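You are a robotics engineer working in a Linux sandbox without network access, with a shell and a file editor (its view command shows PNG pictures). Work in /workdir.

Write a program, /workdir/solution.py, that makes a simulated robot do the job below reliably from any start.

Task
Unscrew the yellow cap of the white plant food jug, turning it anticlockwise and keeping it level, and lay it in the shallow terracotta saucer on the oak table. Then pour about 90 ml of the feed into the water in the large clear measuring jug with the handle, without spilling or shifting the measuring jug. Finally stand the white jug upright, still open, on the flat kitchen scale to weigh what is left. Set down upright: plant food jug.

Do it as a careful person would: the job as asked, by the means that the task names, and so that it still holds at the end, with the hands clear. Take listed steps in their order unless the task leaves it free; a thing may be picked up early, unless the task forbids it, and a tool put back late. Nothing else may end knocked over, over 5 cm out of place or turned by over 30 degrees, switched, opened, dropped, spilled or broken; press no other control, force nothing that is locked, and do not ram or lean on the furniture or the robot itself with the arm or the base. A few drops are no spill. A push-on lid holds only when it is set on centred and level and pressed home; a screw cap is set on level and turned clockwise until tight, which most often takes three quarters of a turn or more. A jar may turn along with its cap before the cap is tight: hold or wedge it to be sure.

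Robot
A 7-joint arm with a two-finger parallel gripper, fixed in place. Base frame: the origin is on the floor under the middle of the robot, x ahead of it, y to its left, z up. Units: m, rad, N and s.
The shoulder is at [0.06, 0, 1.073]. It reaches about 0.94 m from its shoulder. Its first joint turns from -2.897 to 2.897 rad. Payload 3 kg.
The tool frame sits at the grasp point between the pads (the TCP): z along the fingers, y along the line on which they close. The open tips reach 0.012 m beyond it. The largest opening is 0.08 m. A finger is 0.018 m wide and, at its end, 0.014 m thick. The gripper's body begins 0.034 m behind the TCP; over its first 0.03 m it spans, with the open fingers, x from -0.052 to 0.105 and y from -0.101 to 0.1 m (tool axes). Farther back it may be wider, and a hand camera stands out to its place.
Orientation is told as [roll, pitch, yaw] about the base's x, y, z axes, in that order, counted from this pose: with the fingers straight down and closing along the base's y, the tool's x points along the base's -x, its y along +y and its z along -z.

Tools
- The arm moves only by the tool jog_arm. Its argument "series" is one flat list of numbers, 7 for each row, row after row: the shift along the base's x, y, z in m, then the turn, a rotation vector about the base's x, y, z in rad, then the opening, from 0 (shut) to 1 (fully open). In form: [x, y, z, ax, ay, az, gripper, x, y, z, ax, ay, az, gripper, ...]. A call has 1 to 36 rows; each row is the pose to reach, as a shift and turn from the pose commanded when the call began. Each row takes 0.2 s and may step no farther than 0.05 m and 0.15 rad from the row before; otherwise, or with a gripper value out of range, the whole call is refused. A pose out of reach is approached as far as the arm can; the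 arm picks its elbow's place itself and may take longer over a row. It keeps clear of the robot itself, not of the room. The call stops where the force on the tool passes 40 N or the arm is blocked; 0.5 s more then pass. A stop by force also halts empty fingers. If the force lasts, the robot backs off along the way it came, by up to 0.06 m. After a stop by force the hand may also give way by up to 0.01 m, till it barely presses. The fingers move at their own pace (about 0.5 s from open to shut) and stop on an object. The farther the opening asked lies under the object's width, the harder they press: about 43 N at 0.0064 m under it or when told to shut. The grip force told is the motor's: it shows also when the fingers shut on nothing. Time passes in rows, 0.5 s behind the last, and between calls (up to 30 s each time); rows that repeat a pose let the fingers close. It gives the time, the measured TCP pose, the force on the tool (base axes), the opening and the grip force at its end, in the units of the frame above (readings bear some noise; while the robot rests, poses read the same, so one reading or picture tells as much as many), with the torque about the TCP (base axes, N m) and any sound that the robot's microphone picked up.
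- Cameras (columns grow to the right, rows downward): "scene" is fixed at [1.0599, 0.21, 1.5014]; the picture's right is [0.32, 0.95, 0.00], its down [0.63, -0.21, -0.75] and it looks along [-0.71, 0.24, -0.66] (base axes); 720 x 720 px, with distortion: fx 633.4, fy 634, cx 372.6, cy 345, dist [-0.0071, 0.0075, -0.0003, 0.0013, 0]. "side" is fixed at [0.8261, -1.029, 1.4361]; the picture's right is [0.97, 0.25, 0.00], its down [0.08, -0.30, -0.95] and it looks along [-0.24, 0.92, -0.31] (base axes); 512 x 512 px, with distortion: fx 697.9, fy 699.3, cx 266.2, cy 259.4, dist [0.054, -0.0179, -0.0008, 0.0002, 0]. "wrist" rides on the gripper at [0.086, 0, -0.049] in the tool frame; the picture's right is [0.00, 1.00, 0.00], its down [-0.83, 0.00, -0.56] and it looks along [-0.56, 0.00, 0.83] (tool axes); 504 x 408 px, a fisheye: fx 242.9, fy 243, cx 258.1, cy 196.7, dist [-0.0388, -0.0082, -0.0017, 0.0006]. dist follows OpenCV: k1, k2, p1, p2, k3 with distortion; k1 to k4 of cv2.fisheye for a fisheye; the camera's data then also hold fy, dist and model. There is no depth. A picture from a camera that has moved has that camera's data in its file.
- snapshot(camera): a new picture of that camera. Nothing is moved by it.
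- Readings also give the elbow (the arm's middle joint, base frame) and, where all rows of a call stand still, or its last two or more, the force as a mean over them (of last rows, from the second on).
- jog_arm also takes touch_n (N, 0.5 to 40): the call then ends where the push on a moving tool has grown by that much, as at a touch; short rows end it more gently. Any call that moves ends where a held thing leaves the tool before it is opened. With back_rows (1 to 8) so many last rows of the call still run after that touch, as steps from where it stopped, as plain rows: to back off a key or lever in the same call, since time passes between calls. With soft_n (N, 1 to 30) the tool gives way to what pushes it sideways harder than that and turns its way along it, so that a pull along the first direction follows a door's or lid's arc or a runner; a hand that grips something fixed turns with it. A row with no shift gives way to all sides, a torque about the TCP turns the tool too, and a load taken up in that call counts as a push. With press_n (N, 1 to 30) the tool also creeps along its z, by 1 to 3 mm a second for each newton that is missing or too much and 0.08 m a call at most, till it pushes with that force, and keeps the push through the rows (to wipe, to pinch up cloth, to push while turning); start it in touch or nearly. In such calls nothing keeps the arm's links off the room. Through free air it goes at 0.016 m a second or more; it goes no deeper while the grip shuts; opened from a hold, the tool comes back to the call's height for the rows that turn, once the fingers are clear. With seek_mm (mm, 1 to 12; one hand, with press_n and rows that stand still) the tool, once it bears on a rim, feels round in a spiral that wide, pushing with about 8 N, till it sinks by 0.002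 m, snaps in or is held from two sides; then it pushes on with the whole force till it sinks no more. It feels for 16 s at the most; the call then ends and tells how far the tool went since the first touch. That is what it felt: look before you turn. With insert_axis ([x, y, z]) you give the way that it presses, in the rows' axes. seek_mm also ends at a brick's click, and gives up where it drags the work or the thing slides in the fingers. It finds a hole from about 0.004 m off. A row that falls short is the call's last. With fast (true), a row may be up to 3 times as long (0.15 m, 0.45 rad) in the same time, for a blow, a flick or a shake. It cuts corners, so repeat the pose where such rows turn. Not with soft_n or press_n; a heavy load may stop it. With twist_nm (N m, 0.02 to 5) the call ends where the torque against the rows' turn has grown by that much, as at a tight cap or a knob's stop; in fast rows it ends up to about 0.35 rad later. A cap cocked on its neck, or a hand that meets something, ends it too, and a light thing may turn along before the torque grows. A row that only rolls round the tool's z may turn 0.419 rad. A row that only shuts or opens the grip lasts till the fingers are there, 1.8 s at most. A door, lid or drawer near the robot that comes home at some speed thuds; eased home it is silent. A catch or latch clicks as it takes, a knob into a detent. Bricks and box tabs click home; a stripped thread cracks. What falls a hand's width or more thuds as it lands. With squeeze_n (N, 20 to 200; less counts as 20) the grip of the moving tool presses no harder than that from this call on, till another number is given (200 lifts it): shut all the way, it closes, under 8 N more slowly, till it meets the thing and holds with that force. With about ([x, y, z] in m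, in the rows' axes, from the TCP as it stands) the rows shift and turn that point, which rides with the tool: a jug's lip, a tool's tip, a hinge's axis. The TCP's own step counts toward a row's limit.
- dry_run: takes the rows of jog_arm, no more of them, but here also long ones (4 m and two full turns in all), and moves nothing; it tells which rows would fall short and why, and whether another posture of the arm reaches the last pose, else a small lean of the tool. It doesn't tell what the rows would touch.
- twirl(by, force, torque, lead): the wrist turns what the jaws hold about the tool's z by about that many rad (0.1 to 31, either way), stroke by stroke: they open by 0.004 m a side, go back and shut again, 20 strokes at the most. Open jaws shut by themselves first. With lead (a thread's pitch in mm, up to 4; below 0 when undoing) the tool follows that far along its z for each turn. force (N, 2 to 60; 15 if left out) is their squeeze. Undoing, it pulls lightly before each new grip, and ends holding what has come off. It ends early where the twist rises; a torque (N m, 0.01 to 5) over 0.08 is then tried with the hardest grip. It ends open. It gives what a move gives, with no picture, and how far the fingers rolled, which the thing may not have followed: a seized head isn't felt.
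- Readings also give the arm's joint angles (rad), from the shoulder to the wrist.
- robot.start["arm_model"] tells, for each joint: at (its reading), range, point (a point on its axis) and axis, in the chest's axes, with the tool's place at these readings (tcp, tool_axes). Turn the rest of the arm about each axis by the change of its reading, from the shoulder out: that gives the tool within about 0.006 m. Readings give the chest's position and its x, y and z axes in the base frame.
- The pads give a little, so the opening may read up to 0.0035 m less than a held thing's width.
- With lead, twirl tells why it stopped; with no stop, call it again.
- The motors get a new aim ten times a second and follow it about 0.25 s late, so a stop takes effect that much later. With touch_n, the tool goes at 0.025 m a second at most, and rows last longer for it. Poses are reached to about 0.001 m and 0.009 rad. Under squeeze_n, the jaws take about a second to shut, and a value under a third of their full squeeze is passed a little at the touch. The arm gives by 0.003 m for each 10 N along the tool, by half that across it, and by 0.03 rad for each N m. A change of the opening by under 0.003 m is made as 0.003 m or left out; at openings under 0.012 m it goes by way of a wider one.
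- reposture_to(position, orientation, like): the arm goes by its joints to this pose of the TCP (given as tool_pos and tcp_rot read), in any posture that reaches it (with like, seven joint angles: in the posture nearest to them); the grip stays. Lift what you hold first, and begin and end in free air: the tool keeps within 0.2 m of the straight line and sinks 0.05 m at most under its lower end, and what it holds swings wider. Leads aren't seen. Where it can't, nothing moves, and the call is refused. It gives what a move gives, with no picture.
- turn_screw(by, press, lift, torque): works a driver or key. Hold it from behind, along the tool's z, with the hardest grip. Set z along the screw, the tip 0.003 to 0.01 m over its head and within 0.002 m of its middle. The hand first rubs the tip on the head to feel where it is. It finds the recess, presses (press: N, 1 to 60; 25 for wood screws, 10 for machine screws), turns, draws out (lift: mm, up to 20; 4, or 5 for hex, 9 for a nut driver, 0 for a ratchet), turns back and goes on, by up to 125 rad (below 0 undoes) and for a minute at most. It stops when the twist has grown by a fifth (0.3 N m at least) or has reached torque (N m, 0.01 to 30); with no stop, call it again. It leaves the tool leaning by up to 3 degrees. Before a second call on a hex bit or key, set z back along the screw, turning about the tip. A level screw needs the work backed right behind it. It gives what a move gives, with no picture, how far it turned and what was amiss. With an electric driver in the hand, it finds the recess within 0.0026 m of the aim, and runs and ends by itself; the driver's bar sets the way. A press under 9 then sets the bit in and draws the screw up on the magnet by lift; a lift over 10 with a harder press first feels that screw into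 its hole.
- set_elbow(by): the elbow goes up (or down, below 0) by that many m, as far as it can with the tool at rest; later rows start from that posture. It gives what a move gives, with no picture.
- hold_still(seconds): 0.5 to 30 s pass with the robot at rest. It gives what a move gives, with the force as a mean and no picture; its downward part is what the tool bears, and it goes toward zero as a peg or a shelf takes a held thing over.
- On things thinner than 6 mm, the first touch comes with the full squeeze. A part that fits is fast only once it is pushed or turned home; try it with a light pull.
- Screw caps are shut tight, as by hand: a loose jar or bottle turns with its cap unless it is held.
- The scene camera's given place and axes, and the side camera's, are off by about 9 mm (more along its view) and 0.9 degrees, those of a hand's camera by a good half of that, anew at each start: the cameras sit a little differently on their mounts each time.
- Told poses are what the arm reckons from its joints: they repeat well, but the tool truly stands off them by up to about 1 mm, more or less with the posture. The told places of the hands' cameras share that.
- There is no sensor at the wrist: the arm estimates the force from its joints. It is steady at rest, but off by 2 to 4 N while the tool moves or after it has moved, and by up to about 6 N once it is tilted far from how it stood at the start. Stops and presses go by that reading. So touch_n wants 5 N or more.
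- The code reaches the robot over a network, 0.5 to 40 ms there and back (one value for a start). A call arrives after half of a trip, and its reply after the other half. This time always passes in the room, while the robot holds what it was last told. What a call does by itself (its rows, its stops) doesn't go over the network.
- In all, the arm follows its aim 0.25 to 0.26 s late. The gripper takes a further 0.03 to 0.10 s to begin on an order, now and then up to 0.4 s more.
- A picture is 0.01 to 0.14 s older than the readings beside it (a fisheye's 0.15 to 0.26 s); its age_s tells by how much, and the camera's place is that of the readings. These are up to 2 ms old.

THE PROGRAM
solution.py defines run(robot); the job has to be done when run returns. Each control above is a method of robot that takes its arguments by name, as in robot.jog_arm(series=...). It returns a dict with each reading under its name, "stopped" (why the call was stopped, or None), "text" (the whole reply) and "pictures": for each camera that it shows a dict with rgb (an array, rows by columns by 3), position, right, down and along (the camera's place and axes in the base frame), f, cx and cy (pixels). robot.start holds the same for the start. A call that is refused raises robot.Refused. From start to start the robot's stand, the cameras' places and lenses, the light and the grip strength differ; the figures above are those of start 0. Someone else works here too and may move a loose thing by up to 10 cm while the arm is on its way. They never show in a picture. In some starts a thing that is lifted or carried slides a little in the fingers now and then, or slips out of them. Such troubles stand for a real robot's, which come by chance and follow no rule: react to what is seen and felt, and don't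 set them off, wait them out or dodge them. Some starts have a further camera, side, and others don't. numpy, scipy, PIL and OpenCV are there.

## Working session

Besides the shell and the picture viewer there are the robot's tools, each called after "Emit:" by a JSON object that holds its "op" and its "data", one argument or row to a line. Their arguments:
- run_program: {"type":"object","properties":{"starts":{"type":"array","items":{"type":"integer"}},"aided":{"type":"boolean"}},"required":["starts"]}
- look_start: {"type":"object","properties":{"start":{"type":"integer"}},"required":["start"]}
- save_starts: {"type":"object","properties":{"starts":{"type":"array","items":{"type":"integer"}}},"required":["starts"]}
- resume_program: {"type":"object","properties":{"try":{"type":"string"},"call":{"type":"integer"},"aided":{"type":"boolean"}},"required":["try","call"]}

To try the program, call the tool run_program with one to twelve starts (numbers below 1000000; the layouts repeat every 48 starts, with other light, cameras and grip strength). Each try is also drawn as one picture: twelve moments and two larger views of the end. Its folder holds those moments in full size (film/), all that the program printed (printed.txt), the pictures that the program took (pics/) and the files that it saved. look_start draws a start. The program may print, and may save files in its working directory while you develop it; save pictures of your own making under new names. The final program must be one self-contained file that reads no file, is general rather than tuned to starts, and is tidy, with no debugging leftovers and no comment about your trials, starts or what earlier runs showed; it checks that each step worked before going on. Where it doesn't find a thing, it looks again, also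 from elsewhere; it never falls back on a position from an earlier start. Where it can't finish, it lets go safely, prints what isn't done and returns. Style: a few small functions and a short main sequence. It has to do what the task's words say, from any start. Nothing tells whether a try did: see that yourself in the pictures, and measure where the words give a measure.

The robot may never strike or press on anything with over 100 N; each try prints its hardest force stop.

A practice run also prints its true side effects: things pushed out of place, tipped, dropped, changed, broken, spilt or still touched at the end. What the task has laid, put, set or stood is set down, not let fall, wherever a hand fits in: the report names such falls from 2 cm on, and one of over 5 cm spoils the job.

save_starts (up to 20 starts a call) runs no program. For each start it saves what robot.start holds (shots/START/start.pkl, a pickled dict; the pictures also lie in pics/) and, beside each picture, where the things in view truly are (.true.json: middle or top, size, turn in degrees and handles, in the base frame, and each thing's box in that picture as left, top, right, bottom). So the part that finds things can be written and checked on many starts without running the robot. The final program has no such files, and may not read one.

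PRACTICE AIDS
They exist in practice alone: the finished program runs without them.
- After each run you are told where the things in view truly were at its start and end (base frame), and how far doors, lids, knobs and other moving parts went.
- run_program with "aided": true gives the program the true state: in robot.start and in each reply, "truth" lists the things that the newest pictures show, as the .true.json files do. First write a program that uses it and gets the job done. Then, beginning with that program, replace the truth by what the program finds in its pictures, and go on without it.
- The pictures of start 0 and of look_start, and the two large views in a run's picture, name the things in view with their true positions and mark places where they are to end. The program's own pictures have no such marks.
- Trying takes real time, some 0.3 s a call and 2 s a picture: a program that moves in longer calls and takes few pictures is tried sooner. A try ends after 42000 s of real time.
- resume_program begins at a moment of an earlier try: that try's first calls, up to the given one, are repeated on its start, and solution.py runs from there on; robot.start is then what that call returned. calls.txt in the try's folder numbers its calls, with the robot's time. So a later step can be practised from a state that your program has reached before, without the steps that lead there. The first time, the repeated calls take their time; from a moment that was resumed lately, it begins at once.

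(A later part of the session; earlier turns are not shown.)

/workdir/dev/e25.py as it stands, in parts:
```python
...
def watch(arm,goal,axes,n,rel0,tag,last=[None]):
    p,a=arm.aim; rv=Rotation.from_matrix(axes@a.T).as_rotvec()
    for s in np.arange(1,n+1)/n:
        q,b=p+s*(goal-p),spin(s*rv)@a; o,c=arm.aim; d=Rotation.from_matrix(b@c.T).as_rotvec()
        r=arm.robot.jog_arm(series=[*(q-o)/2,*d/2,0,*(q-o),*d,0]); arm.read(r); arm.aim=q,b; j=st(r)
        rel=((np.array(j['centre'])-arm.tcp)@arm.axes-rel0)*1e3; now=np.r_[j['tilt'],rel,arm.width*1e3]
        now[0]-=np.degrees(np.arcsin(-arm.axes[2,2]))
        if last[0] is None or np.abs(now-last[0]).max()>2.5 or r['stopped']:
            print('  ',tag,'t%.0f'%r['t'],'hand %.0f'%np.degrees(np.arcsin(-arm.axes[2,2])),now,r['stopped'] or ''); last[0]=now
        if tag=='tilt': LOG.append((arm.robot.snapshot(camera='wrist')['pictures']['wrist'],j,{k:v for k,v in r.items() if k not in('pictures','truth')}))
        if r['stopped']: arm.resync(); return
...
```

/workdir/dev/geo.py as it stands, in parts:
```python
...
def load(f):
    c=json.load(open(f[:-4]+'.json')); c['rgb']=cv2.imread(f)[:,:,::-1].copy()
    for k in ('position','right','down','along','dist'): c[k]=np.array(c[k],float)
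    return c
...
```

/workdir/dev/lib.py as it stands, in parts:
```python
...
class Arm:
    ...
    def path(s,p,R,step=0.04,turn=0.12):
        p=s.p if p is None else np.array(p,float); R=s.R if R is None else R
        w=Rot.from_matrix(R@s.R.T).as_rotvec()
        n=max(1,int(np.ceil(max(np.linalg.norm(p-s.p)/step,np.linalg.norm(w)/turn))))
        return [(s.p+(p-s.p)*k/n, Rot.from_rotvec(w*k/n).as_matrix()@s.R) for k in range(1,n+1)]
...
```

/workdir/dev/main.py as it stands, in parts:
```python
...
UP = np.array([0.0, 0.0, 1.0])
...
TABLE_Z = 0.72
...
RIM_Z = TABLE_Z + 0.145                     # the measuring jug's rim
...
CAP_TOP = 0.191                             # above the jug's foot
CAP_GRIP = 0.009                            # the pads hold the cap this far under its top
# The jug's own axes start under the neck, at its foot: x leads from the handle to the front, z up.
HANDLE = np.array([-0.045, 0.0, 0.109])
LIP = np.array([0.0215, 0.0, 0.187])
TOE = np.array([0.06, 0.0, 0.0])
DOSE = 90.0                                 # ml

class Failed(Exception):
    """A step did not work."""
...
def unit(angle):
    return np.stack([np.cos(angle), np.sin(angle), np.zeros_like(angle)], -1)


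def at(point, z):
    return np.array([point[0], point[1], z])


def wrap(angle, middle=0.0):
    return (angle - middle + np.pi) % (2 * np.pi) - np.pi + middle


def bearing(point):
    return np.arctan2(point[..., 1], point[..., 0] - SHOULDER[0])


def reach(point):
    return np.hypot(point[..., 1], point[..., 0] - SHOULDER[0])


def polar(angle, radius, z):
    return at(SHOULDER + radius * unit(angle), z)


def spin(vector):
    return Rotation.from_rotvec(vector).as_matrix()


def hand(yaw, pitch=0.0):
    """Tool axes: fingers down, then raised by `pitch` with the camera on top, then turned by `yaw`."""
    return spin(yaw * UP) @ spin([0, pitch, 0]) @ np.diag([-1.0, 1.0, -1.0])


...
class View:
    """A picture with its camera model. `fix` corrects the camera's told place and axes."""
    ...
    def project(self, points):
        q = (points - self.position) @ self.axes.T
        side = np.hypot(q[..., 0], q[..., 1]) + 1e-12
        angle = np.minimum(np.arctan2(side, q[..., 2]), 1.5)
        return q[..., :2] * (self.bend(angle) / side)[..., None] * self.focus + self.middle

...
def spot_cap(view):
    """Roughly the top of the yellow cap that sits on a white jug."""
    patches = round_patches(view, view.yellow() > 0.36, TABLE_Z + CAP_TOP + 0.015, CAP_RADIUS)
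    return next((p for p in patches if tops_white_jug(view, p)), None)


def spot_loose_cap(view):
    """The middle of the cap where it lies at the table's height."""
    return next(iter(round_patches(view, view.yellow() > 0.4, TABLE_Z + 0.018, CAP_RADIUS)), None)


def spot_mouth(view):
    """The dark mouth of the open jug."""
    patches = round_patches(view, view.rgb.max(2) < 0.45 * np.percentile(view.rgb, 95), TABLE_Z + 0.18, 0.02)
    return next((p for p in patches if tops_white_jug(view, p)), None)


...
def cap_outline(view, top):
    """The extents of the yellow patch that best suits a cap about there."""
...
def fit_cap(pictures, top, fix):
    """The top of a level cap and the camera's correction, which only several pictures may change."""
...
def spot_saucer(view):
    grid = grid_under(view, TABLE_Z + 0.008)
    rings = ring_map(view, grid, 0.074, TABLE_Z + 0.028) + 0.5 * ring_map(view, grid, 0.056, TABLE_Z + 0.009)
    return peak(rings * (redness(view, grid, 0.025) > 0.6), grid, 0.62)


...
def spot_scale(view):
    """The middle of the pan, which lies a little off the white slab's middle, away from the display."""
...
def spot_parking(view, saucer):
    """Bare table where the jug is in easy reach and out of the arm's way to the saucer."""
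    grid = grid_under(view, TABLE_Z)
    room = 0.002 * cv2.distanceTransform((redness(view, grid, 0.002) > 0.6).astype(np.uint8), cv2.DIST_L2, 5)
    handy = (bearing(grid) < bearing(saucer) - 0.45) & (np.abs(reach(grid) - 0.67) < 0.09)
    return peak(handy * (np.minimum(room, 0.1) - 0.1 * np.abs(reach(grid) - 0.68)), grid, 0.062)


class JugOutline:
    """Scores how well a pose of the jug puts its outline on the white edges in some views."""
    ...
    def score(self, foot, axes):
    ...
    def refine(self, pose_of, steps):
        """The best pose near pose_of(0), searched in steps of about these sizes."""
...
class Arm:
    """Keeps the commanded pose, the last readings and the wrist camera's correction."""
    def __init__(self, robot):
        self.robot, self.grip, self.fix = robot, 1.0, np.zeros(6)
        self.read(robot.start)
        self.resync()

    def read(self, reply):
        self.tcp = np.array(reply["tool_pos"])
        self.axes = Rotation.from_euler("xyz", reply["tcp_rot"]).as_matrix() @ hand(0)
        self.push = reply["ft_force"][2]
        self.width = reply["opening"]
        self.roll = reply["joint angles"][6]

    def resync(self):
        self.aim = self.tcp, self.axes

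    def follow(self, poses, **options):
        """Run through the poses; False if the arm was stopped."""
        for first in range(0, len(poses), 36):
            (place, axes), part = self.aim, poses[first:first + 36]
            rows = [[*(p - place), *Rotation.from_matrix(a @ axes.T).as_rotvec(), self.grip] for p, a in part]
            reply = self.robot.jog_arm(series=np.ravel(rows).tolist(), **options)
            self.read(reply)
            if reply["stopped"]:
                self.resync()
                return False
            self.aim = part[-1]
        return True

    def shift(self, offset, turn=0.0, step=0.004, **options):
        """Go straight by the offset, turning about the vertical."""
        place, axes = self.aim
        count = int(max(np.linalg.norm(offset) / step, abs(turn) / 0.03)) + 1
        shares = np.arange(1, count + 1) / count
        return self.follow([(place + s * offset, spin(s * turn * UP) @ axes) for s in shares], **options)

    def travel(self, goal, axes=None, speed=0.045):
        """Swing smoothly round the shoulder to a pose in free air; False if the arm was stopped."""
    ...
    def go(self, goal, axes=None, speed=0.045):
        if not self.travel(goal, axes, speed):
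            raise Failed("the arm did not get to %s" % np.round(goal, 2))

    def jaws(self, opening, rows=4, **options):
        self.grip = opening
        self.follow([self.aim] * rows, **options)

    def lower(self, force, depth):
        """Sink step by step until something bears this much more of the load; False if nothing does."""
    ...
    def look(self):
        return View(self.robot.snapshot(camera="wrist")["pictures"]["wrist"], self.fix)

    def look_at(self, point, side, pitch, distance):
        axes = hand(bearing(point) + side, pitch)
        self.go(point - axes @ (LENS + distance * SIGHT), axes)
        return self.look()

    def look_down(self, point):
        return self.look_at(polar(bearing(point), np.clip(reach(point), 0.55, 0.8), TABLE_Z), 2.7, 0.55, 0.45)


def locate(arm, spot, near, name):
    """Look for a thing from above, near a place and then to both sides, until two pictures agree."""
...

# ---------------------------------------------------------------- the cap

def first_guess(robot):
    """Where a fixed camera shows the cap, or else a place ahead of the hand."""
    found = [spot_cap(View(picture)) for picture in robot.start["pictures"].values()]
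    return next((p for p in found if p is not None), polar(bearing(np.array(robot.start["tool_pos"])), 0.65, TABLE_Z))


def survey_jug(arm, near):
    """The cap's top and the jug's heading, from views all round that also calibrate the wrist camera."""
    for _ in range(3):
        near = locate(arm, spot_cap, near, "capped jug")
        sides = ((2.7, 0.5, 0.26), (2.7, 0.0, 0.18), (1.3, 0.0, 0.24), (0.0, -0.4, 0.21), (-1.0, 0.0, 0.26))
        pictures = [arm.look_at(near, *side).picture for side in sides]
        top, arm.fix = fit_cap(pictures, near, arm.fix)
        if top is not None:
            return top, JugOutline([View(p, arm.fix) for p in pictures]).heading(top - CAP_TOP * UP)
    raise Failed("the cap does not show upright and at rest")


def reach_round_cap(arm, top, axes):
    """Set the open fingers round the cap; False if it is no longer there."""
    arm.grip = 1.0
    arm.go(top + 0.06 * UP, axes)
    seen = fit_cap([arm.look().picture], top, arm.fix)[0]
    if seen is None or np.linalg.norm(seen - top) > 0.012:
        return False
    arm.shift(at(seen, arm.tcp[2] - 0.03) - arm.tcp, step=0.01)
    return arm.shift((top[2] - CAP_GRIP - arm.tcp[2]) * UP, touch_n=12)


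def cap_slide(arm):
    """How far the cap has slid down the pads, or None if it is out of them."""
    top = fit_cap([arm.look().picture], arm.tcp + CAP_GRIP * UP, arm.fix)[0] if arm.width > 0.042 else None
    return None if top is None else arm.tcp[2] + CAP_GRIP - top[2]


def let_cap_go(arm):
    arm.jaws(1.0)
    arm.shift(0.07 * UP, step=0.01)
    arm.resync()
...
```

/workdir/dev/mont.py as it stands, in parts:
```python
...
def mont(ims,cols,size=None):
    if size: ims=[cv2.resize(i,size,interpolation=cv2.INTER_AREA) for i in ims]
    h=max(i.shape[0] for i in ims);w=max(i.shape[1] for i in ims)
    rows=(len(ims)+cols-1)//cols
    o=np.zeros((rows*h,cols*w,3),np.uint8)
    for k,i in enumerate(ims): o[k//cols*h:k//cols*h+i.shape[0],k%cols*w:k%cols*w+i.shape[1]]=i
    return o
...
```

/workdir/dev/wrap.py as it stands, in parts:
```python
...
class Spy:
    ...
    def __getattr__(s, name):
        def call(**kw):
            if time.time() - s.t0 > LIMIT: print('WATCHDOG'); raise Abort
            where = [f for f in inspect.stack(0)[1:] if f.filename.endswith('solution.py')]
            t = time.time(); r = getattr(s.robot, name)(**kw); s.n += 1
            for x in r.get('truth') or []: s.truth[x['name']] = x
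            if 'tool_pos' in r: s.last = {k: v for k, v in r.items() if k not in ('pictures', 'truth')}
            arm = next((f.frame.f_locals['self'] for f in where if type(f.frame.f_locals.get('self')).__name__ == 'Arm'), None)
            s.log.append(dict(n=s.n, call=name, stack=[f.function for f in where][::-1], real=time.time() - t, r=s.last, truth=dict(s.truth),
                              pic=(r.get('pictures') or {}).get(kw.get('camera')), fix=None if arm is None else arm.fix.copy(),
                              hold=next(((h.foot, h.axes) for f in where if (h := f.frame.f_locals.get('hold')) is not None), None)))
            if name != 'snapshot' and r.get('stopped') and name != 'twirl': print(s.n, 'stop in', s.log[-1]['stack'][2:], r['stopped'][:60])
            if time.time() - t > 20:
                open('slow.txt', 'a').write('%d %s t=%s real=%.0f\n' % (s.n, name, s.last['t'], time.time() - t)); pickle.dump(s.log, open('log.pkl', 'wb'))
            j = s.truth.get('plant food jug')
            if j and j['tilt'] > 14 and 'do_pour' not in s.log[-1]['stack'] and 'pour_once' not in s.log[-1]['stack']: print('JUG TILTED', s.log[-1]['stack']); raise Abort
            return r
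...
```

View /workdir/view/m.png

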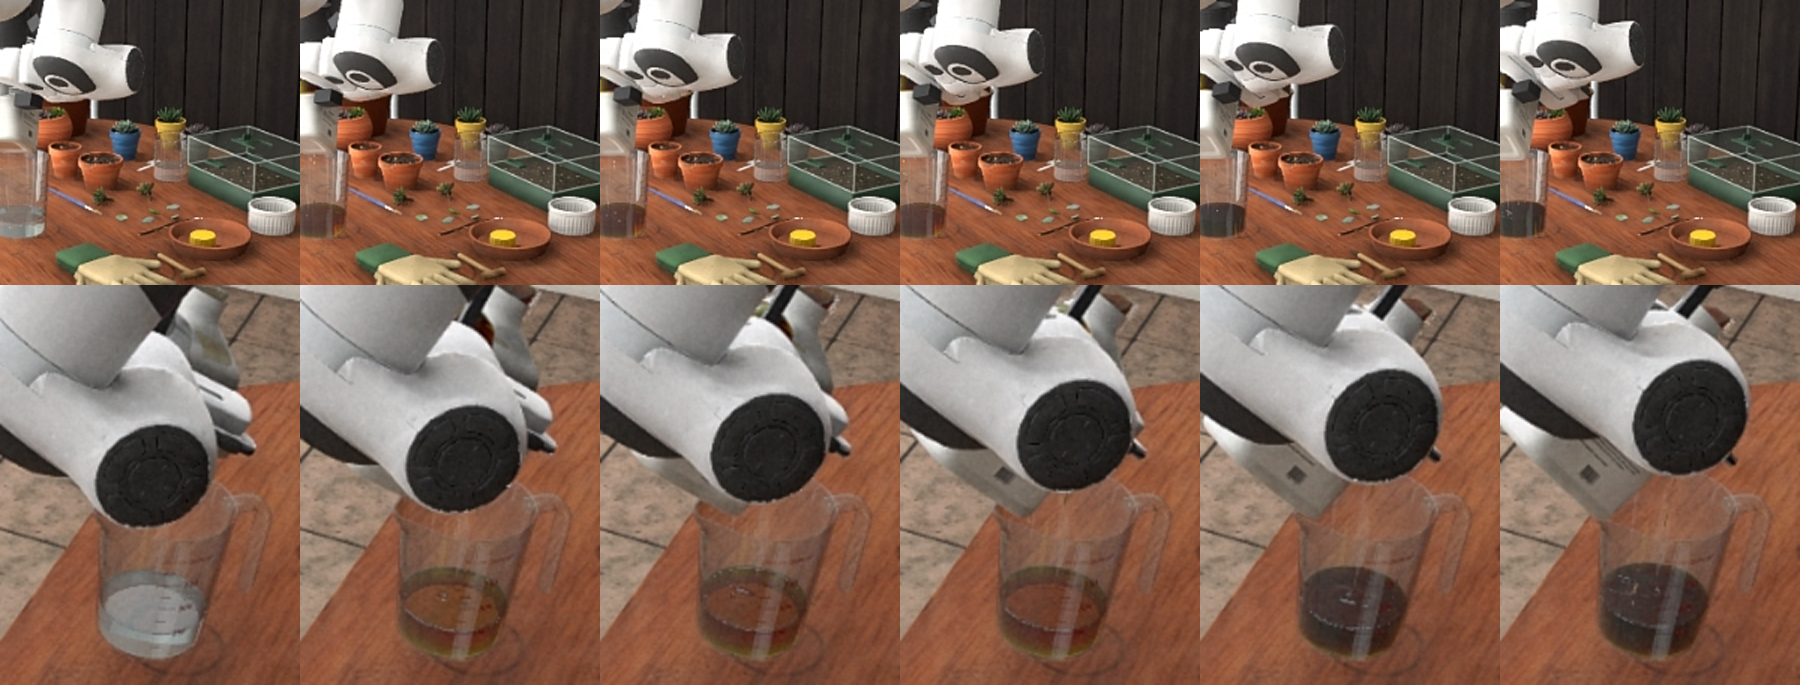

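```bash
cd /workdir; cat > /tmp/a.py <<'E'
import cv2,numpy as np,glob,json,pickle,sys
sys.path.insert(0,'dev'); from main import *; from mont import mont
np.set_printoptions(precision=2,suppress=True,linewidth=200)
LAY=np.array([(0.46,0.531),(0.424,0.495),(0.353,0.566),(0.424,0.566),(0.353,0.495),(0.389,0.531)])
ims=[]
for s in range(60):
    st=pickle.load(open(f'shots/{s}/start.pkl','rb')); B=at(LAY[s%6]+[-0.226,0.202],0.75)
    out=''
    for cam in ('scene','side'):
        if cam not in st['pictures']: continue
        v=View(st['pictures'][cam]); p=v.project(B); q=v.project(B+0.01*UP)
        out+=' %s %s px %s %.2f'%(cam,v.position,np.round(p),np.linalg.norm(p-q)/10)
        if cam=='scene':
            im=cv2.copyMakeBorder(np.asarray(st['pictures'][cam]['rgb'])[...,::-1].copy(),300,300,300,300,0); x,y=(p+300).astype(int)
            c=cv2.resize(im[y-85:y+45,x-55:x+55],None,fx=1.4,fy=1.4,interpolation=cv2.INTER_CUBIC); cv2.putText(c,str(s),(3,14),0,0.5,(0,255,255),1); ims.append(c)
    if s<24: print(s,out)
cv2.imwrite('view/m.png',mont(ims,12))
E
python /tmp/a.py
```

```text
0  scene [1.06 0.21 1.5 ] px [494. 310.] 0.42 side [ 0.83 -1.03  1.44] px [222. 289.] 0.33
1  scene [1.1  0.26 1.43] px [518. 326.] 0.46 side [ 0.54 -0.41  1.12] px [188. 313.] 0.43
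2  scene [1.06 0.27 1.92] px [515. 288.] 0.39 side [1.39 0.08 1.33] px [368. 280.] 0.42
3  scene [0.65 0.01 1.65] px [355. 308.] 0.40 side [1.18 0.49 1.32] px [400. 271.] 0.38
4  scene [0.87 0.28 1.64] px [515. 297.] 0.38 side [ 0.47 -0.36  1.29] px [195. 292.] 0.41
5  scene [ 1.5  -0.08  1.97] px [477. 321.] 0.40 side [1.47 0.21 1.37] px [400. 282.] 0.43
6  scene [0.75 0.04 1.67] px [367. 295.] 0.38 side [1.2  0.39 1.33] px [386. 262.] 0.36
7  scene [ 0.91 -0.45  1.63] px [348. 346.] 0.52 side [1.18 0.37 1.32] px [389. 265.] 0.37
8  scene [1.34 0.31 1.59] px [541. 342.] 0.52 side [ 0.58 -0.6   1.43] px [201. 294.] 0.40
9  scene [ 0.79 -0.79  1.96] px [353. 353.] 0.39 side [ 1.72 -0.11  1.65] px [333. 267.] 0.32
10  scene [ 0.69 -0.15  1.49] px [354. 293.] 0.52 side [1.41 0.2  1.44] px [386. 272.] 0.41
11  scene [ 0.73 -0.09  1.53] px [369. 318.] 0.44 side [1.16 0.29 1.2 ] px [387. 272.] 0.40
12  scene [ 0.76 -0.21  1.95] px [359. 301.] 0.41 side [ 0.7 -0.3  1.3] px [216. 286.] 0.42
13  scene [0.97 0.22 1.59] px [516. 302.] 0.39 side [ 0.52 -0.68  1.49] px [198. 278.] 0.39
14  scene [ 0.85 -0.4   1.65] px [382. 342.] 0.51 side [ 1.39 -0.    1.19] px [360. 297.] 0.44
15  scene [ 0.7  -0.12  1.52] px [319. 336.] 0.48 side [ 1.8  -0.06  1.48] px [356. 281.] 0.34
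16  scene [1.32 0.22 2.24] px [501. 298.] 0.33 side [ 0.54 -0.39  1.11] px [190. 311.] 0.45
17  scene [ 0.79 -0.39  1.76] px [365. 333.] 0.48 side [1.15 0.25 1.19] px [382. 271.] 0.40
18  scene [ 0.78 -0.14  1.49] px [334. 334.] 0.48 side [ 1.5  -0.04  1.16] px [371. 301.] 0.45
19  scene [1.   0.32 1.59] px [522. 309.] 0.40 side [ 0.84 -0.27  1.18] px [231. 288.] 0.45
20  scene [1.24 0.2  1.7 ] px [513. 319.] 0.47 side [ 0.51 -0.32  1.16] px [187. 305.] 0.44
21  scene [ 0.57 -0.96  1.77] px [317. 379.] 0.42 side [ 0.52 -0.74  1.19] px [206. 321.] 0.43
22  scene [ 0.46 -0.14  1.63] px [274. 333.] 0.45 side [ 0.48 -0.75  1.21] px [186. 320.] 0.44
23  scene [1.35 0.24 1.63] px [528. 333.] 0.50 side [ 0.6  -0.31  1.27] px [205. 272.] 0.43
```

View /workdir/view/m.png

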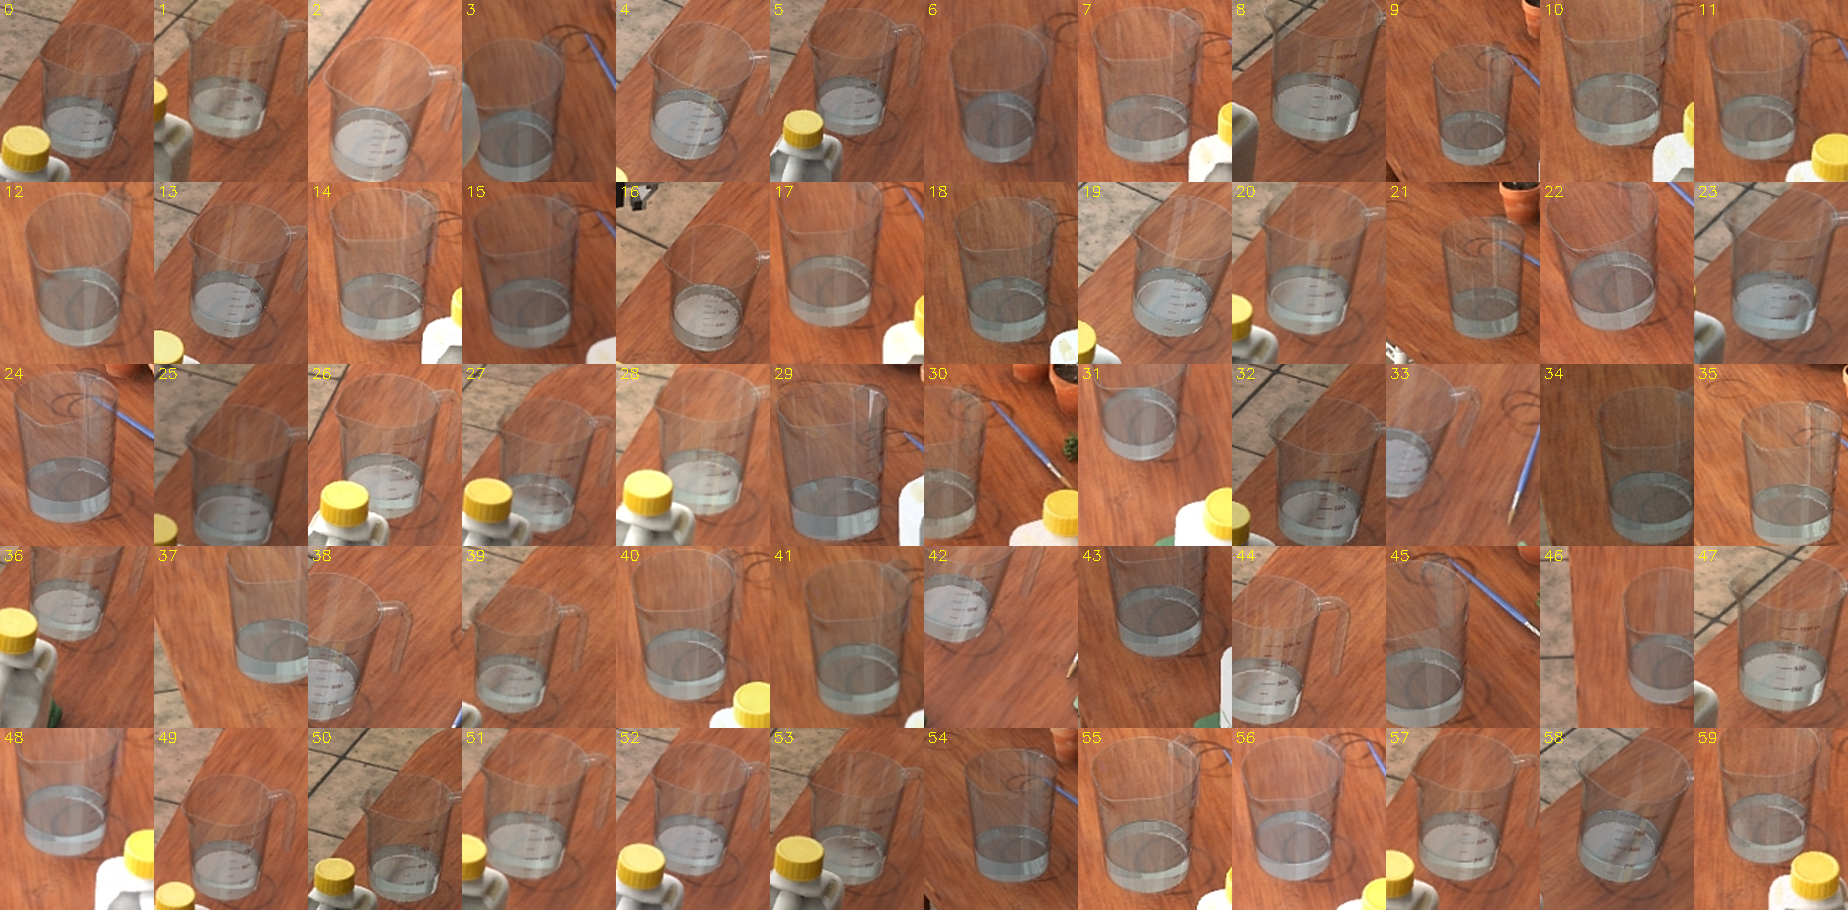

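```bash
cd /workdir; cat > /tmp/a.py <<'E'
import json,glob
for s in list(range(24,60)):
    d=json.load(open(glob.glob(f'shots/{s}/pics/*scene.true.json')[0])); d=d if isinstance(d,list) else d.get('things',d)
    print(s,[x['centre'][:2] for x in d if x['name'] in('plant food jug','measuring jug')],end=' | ')
print(d)
E
python /tmp/a.py; for r in runs/031*; do echo $r; grep -v NOTE $r/printed.txt | cut -c1-130 | head -14; done
```

```text
24 [[0.46, 0.531], [0.235, 0.743]] | 25 [[0.424, 0.495], [0.199, 0.708]] | 26 [[0.353, 0.566], [0.128, 0.778]] | 27 [[0.424, 0.566], [0.199, 0.778]] | 28 [[0.354, 0.495], [0.129, 0.708]] | 29 [[0.389, 0.531], [0.164, 0.743]] | 30 [[0.424, 0.495], [0.199, 0.708]] | 31 [[0.353, 0.566], [0.128, 0.778]] | 32 [[0.424, 0.566], [0.199, 0.778]] | 33 [[0.354, 0.495], [0.129, 0.708]] | 34 [[0.389, 0.531], [0.164, 0.743]] | 35 [[0.424, 0.495], [0.199, 0.708]] | 36 [[0.353, 0.566], [0.128, 0.778]] | 37 [[0.424, 0.566], [0.199, 0.778]] | 38 [[0.354, 0.495], [0.129, 0.708]] | 39 [[0.389, 0.531], [0.164, 0.743]] | 40 [[0.354, 0.495], [0.129, 0.708]] | 41 [[0.389, 0.531], [0.164, 0.743]] | 42 [[0.354, 0.495], [0.129, 0.708]] | 43 [[0.389, 0.531], [0.164, 0.743]] | 44 [[0.354, 0.495], [0.129, 0.708]] | 45 [[0.389, 0.531], [0.164, 0.743]] | 46 [[0.389, 0.531], [0.164, 0.743]] | 47 [[0.389, 0.531], [0.164, 0.743]] | 48 [[0.46, 0.531], [0.235, 0.743]] | 49 [[0.424, 0.495], [0.199, 0.708]] | 50 [[0.353, 0.566], [0.128, 0.778]] | 51 [[0.424, 0.566], [0.199, 0.778]] | 52 [[0.353, 0.495], [0.128, 0.708]] | 53 [[0.389, 0.531], [0.164, 0.743]] | 54 [[0.459, 0.531], [0.234, 0.743]] | 55 [[0.424, 0.495], [0.199, 0.708]] | 56 [[0.354, 0.566], [0.129, 0.778]] | 57 [[0.424, 0.566], [0.199, 0.778]] | 58 [[0.354, 0.495], [0.129, 0.708]] | 59 [[0.389, 0.531], [0.164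, 0.743]] | [{'name': 'plant food jug', 'centre': [0.389, 0.531, 0.845], 'size': [0.119, 0.083, 0.187], 'yaw': -45.0, 'tilt': 0, 'foot_top_z': [0.751, 0.939], 'handles': [[0.42, 0.5, 0.859]], 'box': [384, 330, 447, 449]}, {'name': 'measuring jug', 'centre': [0.164, 0.743, 0.792], 'size': [0.173, 0.12, 0.145], 'yaw': 85.0, 'tilt': 0, 'foot_top_z': [0.72, 0.865], 'handles': [[0.171, 0.823, 0.8]], 'box': [349, 215, 431, 324]}, {'name': 'kitchen scale pan', 'top': [0.592, 0.381, 0.738], 'size': [0.146, 0.14], 'yaw': -45.0}, {'name': 'lid', 'centre': [0.389, 0.531, 0.931], 'size': [0.048, 0.048, 0.022], 'yaw': -45.0, 'tilt': 0, 'foot_top_z': [0.92, 0.942], 'box': [401, 313, 436, 348]}]
runs/031_start0
off q7 2.04 -3.25 -3.8 [0.5 0.4 1.6]
c0  0; c0  0; c0  0; c1 draw10(8)  0; c1 draw10(4)  0; c0  0; 
runs/031_start1
cage th90 h109 w 1.9 [ 0.7 -0.7  0. ] 1
   lift t16 hand 1 [ 1.5  0.6  0.4 -0.5  1.1] 
put 2 [-5. -5. -2.] CLINGS
runs/031_start10
cage th90 h109 w 1.2 [ 2.1 -0.7  0. ] 1
   lift t16 hand 1 [ 1.3 -0.1 -1.1  0.1  0.8] 
put 2 [-4. -7. -2.] CLINGS
runs/031_start137
cage th90 h109 w 1.0 [ 2.1  0.7 -2. ] 1
   lift t16 hand 1 [1.  0.8 0.5 0.1 0. ] 
put 1 [ 0.  0. -1.] 
cage th90 h109 w 1.4 [ 2.2 -0.2  0. ] 0
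   down t75 hand 0 [ 3.7 -1.  -0.5 -0.8  0. ] 
put 2 [-2. -4. -2.] CLINGS
runs/031_start2
off q7 2.02 -3.29 0.0 [ 0.4 -0.5  0.9]
c0  0; c0  0; c0  0; c0  0; c0  0; c0  0; 
runs/031_start3
off q7 2.03 -3.26 -1.5 [-0.3  0.   2.1]
c-1 draw10(11)  0; c0  0; c0  0; c1 draw10(5) draw25(19)  0; c1 draw10(7) draw25(-1) peel(0) shear(1) draw35(26) STILL 1; 
runs/031_start6
off q7 2.03 -3.26 1.5 [-0.2 -0.2  1.6]
c0  0; c0  0; c0  0; c0  0; c0  0; c0  0; 
runs/031_start8
off q7 2.03 -3.29 -1.4 [-0.3 -0.9  1.9]
c0  0; c0  0; c0  0; c0  0; c0  0; c0  0; 
runs/031_start9
off q7 2.03 -3.27 0.0 [-0.3 -0.1  1.8]
c-1 draw10(13) draw25(2) peel(1) shear(20)  0; c0  0; c0  0; c0  0; c-1 draw10(11)  0; c0  0; 
```

```bash
cd /workdir; cp dev/main.py dev/main_old.py; python - <<'E'
s=open('dev/main.py').read()
head=s[:s.index('# ---------------------------------------------------------------- the cap')]
head=head.replace('CAP_GRIP = 0.009 ','CAP_GRIP = 0.007 ')
head=head.replace('''HANDLE = np.array([-0.045, 0.0, 0.109])
''','''CAGE = np.array([-0.023, 0.0, 0.109])       # pads shut here lock the handle between them and the palm
''')
head=head.replace('''DOSE = 90.0 ''','''SAG = 0.03                                  # the jug nods forward by this much in that grip
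DOSE = 90.0 ''')
head=head.replace('''        self.robot, self.grip, self.fix = robot, 1.0, np.zeros(6)
''','''        self.robot, self.grip, self.fix, self.rows_per_call = robot, 1.0, np.zeros(6), 36
''')
head=head.replace('''range(0, len(poses), 36):
            (place, axes), part = self.aim, poses[first:first + 36]''','''range(0, len(poses), self.rows_per_call):
            (place, axes), part = self.aim, poses[first:first + self.rows_per_call]''')
tail='''# ---------------------------------------------------------------- the cap

def first_guess(robot):
    """Where a fixed camera shows the cap, or else a place ahead of the hand."""
    found = [spot_cap(View(picture)) for picture in robot.start["pictures"].values()]
    return next((p for p in found if p is not None), polar(bearing(np.array(robot.start["tool_pos"])), 0.65, TABLE_Z))


def survey_jug(arm, near):
    """The cap's top and the jug's heading, from views all round that also calibrate the wrist camera."""
    for _ in range(3):
        near = locate(arm, spot_cap, near, "capped jug")
        sides = ((2.7, 0.5, 0.26), (2.7, 0.0, 0.18), (1.3, 0.0, 0.24), (0.0, -0.4, 0.21), (-1.0, 0.0, 0.26))
        pictures = [arm.look_at(near, *side).picture for side in sides]
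        top, arm.fix = fit_cap(pictures, near, arm.fix)
        if top is not None:
            return top, JugOutline([View(p, arm.fix) for p in pictures]).heading(top - CAP_TOP * UP)
    raise Failed("the cap does not show upright and at rest")


def grip_cap(arm, near):
    """Grip the cap with the wrist wound fully back. Gives the cap's top and the jug's heading."""
    for _ in range(4):
        top, heading = survey_jug(arm, near)
        arm.go(top + 0.06 * UP, hand(bearing(top) - 2.4))
        seen = fit_cap([arm.look().picture], top, arm.fix)[0]
        if seen is not None and np.linalg.norm(seen - top) < 0.012:
            arm.shift(at(seen, arm.tcp[2] - 0.03) - arm.tcp, step=0.01)
            if arm.shift((top[2] - CAP_GRIP - arm.tcp[2]) * UP, touch_n=12):
                arm.jaws(0.0, squeeze_n=200)
                if arm.width > 0.042:
                    return at(seen, top[2]), heading
            arm.jaws(1.0)
            arm.shift(0.07 * UP, step=0.01)
        near = top
    raise Failed("the cap could not be gripped")


def loosen_cap(arm, top, heading):
    """Press the jug down, so that it stays behind while the cap starts to turn."""
    for extra in (0.0015, 0.002, 0.0025):
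        start = arm.aim[1]
        arm.jaws(0.0, rows=12, press_n=30)
        arm.resync()
        arm.shift(-extra * UP)
        arm.shift(0 * UP, turn=0.9)
        arm.jaws(0.0, rows=12, press_n=1)
        arm.resync()
        turn = Rotation.from_matrix(arm.axes @ start.T).as_rotvec()[2]
        followed = JugOutline([arm.look()]).heading(top - CAP_TOP * UP, heading + np.arange(-0.1, 1.0, 0.03)) - heading
        if turn - followed > 0.3:
            return
        arm.shift(0 * UP, turn=-turn)
    raise Failed("the cap would not loosen")


def unscrew_cap(arm, near):
    """Spin the cap off, rising with its thread, and lift it clear. Gives the place of the jug's foot."""
    top, heading = grip_cap(arm, near)
    loosen_cap(arm, top, heading)
    arm.shift(0.0015 * UP)
    place, axes = arm.aim
    arm.follow([(place + s * 0.0023 * UP, spin(s * 4.8 * UP) @ axes) for s in np.arange(1, 37) / 36])
    for _ in range(4):
        resting = arm.push
        arm.shift(0.008 * UP)
        if arm.push > resting - 9 and arm.width > 0.042:
            arm.shift(0.022 * UP)
            return top - CAP_TOP * UP
        arm.shift(-0.008 * UP)
        arm.read(arm.robot.twirl(by=-8, lead=-3, force=20))
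        arm.resync()
        arm.jaws(0.0, rows=6, squeeze_n=25)
    raise Failed("the cap would not come off")


def leaning_hand(point):
    """Fingers that lean outward as much as it takes to reach the point at the table's height."""
    return hand(bearing(point) + np.pi, np.interp(reach(point), [0.7, 0.85], [0.0, 0.61]))


def wipe_off_cap(arm, side, effort):
    """Hold a cap that clings to one pad against the ground, and draw that pad along it and away."""
    away, along = side * arm.axes[:, 1], at(arm.axes[:, 0], 0)
    arm.shift(-0.002 * effort * UP)
    for way in (1, -2, 1) if effort > 1 else ():
        arm.shift(0.012 * way * along, step=0.003)
    arm.shift(0.013 * away, step=0.002)
    arm.shift((0.02 + 0.002 * effort) * UP)
    arm.shift(-0.013 * away)


def release_cap(arm):
    """Set the held cap down, and see that it stays behind when the fingers rise."""
    held = cap_outline(arm.look(), arm.tcp + CAP_GRIP * UP)
    side = 0
    for effort in (0, 1, 2, 3, 0, 1, 2, 3):
        arm.lower(5, 0.05)
        if effort:
            wipe_off_cap(arm, side, effort)
        else:
            arm.jaws(0.0, squeeze_n=25)
            arm.jaws(0.85)
            arm.shift(0.02 * UP)
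        now = cap_outline(arm.look(), arm.tcp + CAP_GRIP * UP)
        if held is None or now is None or now[4] < held[4] - 10:
            return
        side = np.sign(now[0] - now[8] - held[0] + held[8])
    raise Failed("the cap clings to a finger")


def rest_cap(arm, place):
    """Put the cap aside for a while, to free the hand."""
    arm.go(at(place, arm.tcp[2]), leaning_hand(place), speed=0.035)
    if arm.width > 0.042:
        arm.go(place + 0.025 * UP, speed=0.035)
        release_cap(arm)
    arm.grip = 1.0
    arm.go(at(arm.tcp, TABLE_Z + 0.3))


def pick_up_cap(arm, near):
    """Take the loose cap from near a place, or from the table if it lies elsewhere."""
    arm.grip = 1.0
    cap = locate(arm, spot_loose_cap, near, "loose cap")
    cap = at(cap, 0.016 + (near[2] if np.linalg.norm((cap - near)[:2]) < 0.06 else TABLE_Z))
    arm.go(at(cap, TABLE_Z + 0.26), leaning_hand(cap))
    arm.go(cap + 0.035 * UP)
    arm.shift(-0.035 * UP, touch_n=8)
    arm.jaws(0.0, rows=6, squeeze_n=25)
    arm.shift(0.07 * UP, step=0.01)


def lay_cap_in_saucer(arm, cap, saucer):
    for _ in range(4):
        pick_up_cap(arm, cap)
        arm.travel(polar(bearing(saucer), 0.68, TABLE_Z + 0.2), hand(bearing(saucer) + np.pi, 0.5), speed=0.035)
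        seen = spot_saucer(arm.look())
        saucer = locate(arm, spot_saucer, saucer, "saucer") if seen is None else seen
        target = polar(bearing(saucer), min(reach(saucer) - 0.02, 0.875), TABLE_Z + 0.06)
        if arm.width > 0.015 and arm.travel(target + 0.04 * UP, leaning_hand(target), speed=0.03):
            arm.shift(-0.04 * UP, step=0.01)
            release_cap(arm)
        arm.go(polar(bearing(saucer), reach(arm.tcp) - 0.04, TABLE_Z + 0.16))
        view = arm.look_down(saucer)
        laid, seen = spot_loose_cap(view), spot_saucer(view)
        saucer = saucer if seen is None else seen
        if laid is not None and np.linalg.norm((laid - saucer)[:2]) < 0.05:
            return
        cap = cap if laid is None else at(laid, TABLE_Z)
    raise Failed("the cap did not stay in the saucer")


# ---------------------------------------------------------------- the open jug

def survey_open_jug(arm, near):
    """The pose of the open jug, which stands near a place and at its height."""
    mouth = locate(arm, spot_mouth, near, "open jug")
    foot = at(mouth, near[2])
    sides = ((1.2, 0.0, 0.24), (-0.2, -0.3, 0.22), (-1.6, 0.45, 0.22))
    outline = JugOutline([arm.look_at(foot + 0.18 * UP, *side) for side in sides])
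    heading = outline.heading(foot)
    return outline.refine(lambda x: (foot + at(x, 0), spin((heading + x[2]) * UP)), [0.003, 0.003, 0.04])


def still_stands(arm, foot, axes):
    """Whether the jug's outline shows where it was surveyed."""
    outline = JugOutline([arm.look()])
    seen = outline.refine(lambda x: (foot + at(x, 0), axes), [0.004, 0.004])[0]
    print("still", np.round((seen - foot) @ axes * 1e3, 1), round(outline.score(seen, axes)))
    return np.linalg.norm(seen - foot) < 0.008 and outline.score(seen, axes) > 60


def cage_pose(foot, axes, sag=SAG):
    """The tool's pose that holds the jug from behind in this pose."""
    return foot + axes @ CAGE, axes @ hand(np.pi, np.pi / 2 + sag)


def easy_axes(place, tilt=0.0):
    """The jug's axes that suit the arm at a place."""
    return spin((bearing(place) + 0.9) * UP) @ spin([0, tilt, 0])


def withdraw(arm):
    """Open the jaws, draw them back off the handle and rise above the jug."""
    arm.jaws(0.55)
    back = -at(arm.axes[:, 2], 0)
    arm.shift(0.03 * back, step=0.005)
    arm.shift(0.02 * back + 0.15 * UP, step=0.02)
    arm.resync()


def lift_jug(arm, near):
    """Shut the fingers behind the handle's bar and lift. Gives the place where the jug stood."""
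    for depth in (0.001, 0.003, 0.005, 0.001):
        foot, axes = survey_open_jug(arm, near)
        (grip, grip_axes), ahead = cage_pose(foot, axes, sag=0.0), axes[:, 0]
        arm.grip = 0.55
        arm.go(grip - 0.075 * ahead + 0.16 * UP, spin(0.5 * axes[:, 1]) @ grip_axes)
        if still_stands(arm, foot, axes):
            arm.go(grip - 0.045 * ahead + 0.06 * UP, grip_axes)
            arm.go(grip - 0.03 * ahead, speed=0.025)
            arm.shift(grip + depth * ahead - arm.tcp)
            resting = arm.push
            arm.jaws(0.0, rows=6, squeeze_n=200)
            if arm.width < 0.005:
                arm.shift(0.012 * UP, step=0.003)
                if arm.width < 0.005 and arm.push < resting - 10:
                    arm.shift(0.035 * UP, step=0.007)
                    return foot
                arm.shift(-0.012 * UP, step=0.003)
            withdraw(arm)
        near = foot
    raise Failed("the handle could not be gripped")


def stand_jug(arm, place):
    """Carry the jug upright over the things on the table, lower it until its weight is borne, and let go."""
    arm.go(*cage_pose(at(place, TABLE_Z + 0.075), easy_axes(place)), speed=0.028)
    arm.go(*cage_pose(place + 0.006 * UP, easy_axes(place)), speed=0.025)
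    if not arm.lower(13, 0.035):
        raise Failed("nothing took the jug's weight")
    arm.shift(-0.0015 * UP)
    withdraw(arm)


def park_jug(arm, foot, saucer):
    """Stand the jug on bare table, out of the arm's way to the saucer."""
    for aside in (0.65, 0.8, 0.5):
        place = spot_parking(arm.look_down(polar(bearing(saucer) - aside, 0.7, TABLE_Z)), saucer)
        if place is not None:
            lift_jug(arm, foot)
            stand_jug(arm, place)
            return place
    raise Failed("there is no room to stand the jug aside")


def stand_on_scale(arm, pan):
    for _ in range(2):
        stand_jug(arm, pan)
        mouth = spot_mouth(arm.look_at(pan, -2.2, 0.7, 0.42))
        if mouth is not None and np.linalg.norm((mouth - pan)[:2]) < 0.04:
            return
        lift_jug(arm, pan)
    raise Failed("the jug does not show upright on the scale")


# ---------------------------------------------------------------- pouring

def pouring_pose(beaker, degrees):
    """The tool's pose for the tilted jug, with its lip and as long as may be its toe over the measuring jug."""
    axes, ahead = easy_axes(beaker, np.radians(degrees)), easy_axes(beaker)[:, 0]
    foot = beaker + min(0.025, (axes @ (LIP - TOE)) @ ahead / 2) * ahead - axes @ LIP
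    return cage_pose(at(foot, RIM_Z + 0.018 - (axes @ TOE)[2]), axes)


def tilt_jug(arm, beaker, start, end, rows):
    if not arm.follow([pouring_pose(beaker, degrees) for degrees in np.linspace(start, end, rows + 1)[1:]]):
        raise Failed("the arm was stopped while tilting the jug")


def pour(arm, beaker):
    place, axes = pouring_pose(beaker, 0.0)
    arm.go(at(arm.tcp, place[2]), speed=0.025)
    arm.go(place, axes, speed=0.025)
    do_pour(arm, beaker)
    arm.go(*cage_pose(polar(bearing(beaker) - 0.3, reach(beaker), RIM_Z + 0.018), easy_axes(beaker)), speed=0.03)


def do_pour(arm, beaker):
    tilt_jug(arm, beaker, 0, 20, 12)
    for _ in range(4):
        arm.robot.hold_still(seconds=0.5)
    arm.robot.snapshot(camera="scene")
    arm.look()
    tilt_jug(arm, beaker, 20, 0, 12)


def run(robot):
    arm = Arm(robot)
    try:
        jug = first_guess(robot)
        pan = locate(arm, spot_scale, polar(bearing(jug) - 0.35, 0.7, TABLE_Z), "scale")
        jug = unscrew_cap(arm, jug)
        cap = pan + 0.02 * unit(bearing(pan) + np.pi / 2)
        rest_cap(arm, cap)
        saucer = locate(arm, spot_saucer, jug, "saucer")
        jug = park_jug(arm, jug, saucer)
        lay_cap_in_saucer(arm, cap, saucer)
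        beaker = locate(arm, spot_beaker, polar(bearing(saucer) + 0.3, 0.7, TABLE_Z), "measuring jug")
        pan = locate(arm, spot_scale, pan, "scale")
        lift_jug(arm, jug)
        pour(arm, beaker)
        stand_on_scale(arm, pan)
        print("Done.")
    except (Failed, robot.Refused) as trouble:
        print("Not finished:", trouble)
'''
open('dev/main.py','w').write(head+tail)
w=open('dev/wrap.py').read()
w=w.replace("""pic=(r.get('pictures') or {}).get(kw.get('camera')),""","""pic=(r.get('pictures') or {}).get(kw.get('camera')), cam=kw.get('camera'),""")
w=w.replace("""
                              hold=next(((h.foot, h.axes) for f in where if (h := f.frame.f_locals.get('hold')) is not None), None)))""","""
                              beaker=next((h for f in where if (h := f.frame.f_locals.get('beaker')) is not None), None)))""")
open('dev/wrap.py','w').write(w)
E
cat dev/main.py dev/wrap.py > solution.py; python -c "import solution"; 
cat > /tmp/a.py <<'E'
import pickle,sys; sys.path.insert(0,'dev'); from main import *
L=pickle.load(open('runs/023_start4/log.pkl','rb'))
for e in L[-24:]:
    if e['pic'] is not None: print(e['n'],e['stack'][2:],spot_scale(View(e['pic'],e['fix'] if e['fix'] is not None else np.zeros(6))))
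E
python /tmp/a.py
```

```text
110 ['lay_cap_in_saucer', 'release_cap', 'look'] None
113 ['lay_cap_in_saucer', 'look_down', 'look_at', 'look'] [0.092885   0.73503834 0.738     ]
115 ['locate', 'look_down', 'look_at', 'look'] None
117 ['locate', 'look_down', 'look_at', 'look'] [0.50605549 0.32527504 0.738     ]
119 ['locate', 'look_down', 'look_at', 'look'] None
121 ['locate', 'look_down', 'look_at', 'look'] [0.07533957 0.20993853 0.738     ]
123 ['locate', 'look_down', 'look_at', 'look'] None
125 ['locate', 'look_down', 'look_at', 'look'] None
127 ['locate', 'look_down', 'look_at', 'look'] None
130 ['locate', 'look_down', 'look_at', 'look'] None
```

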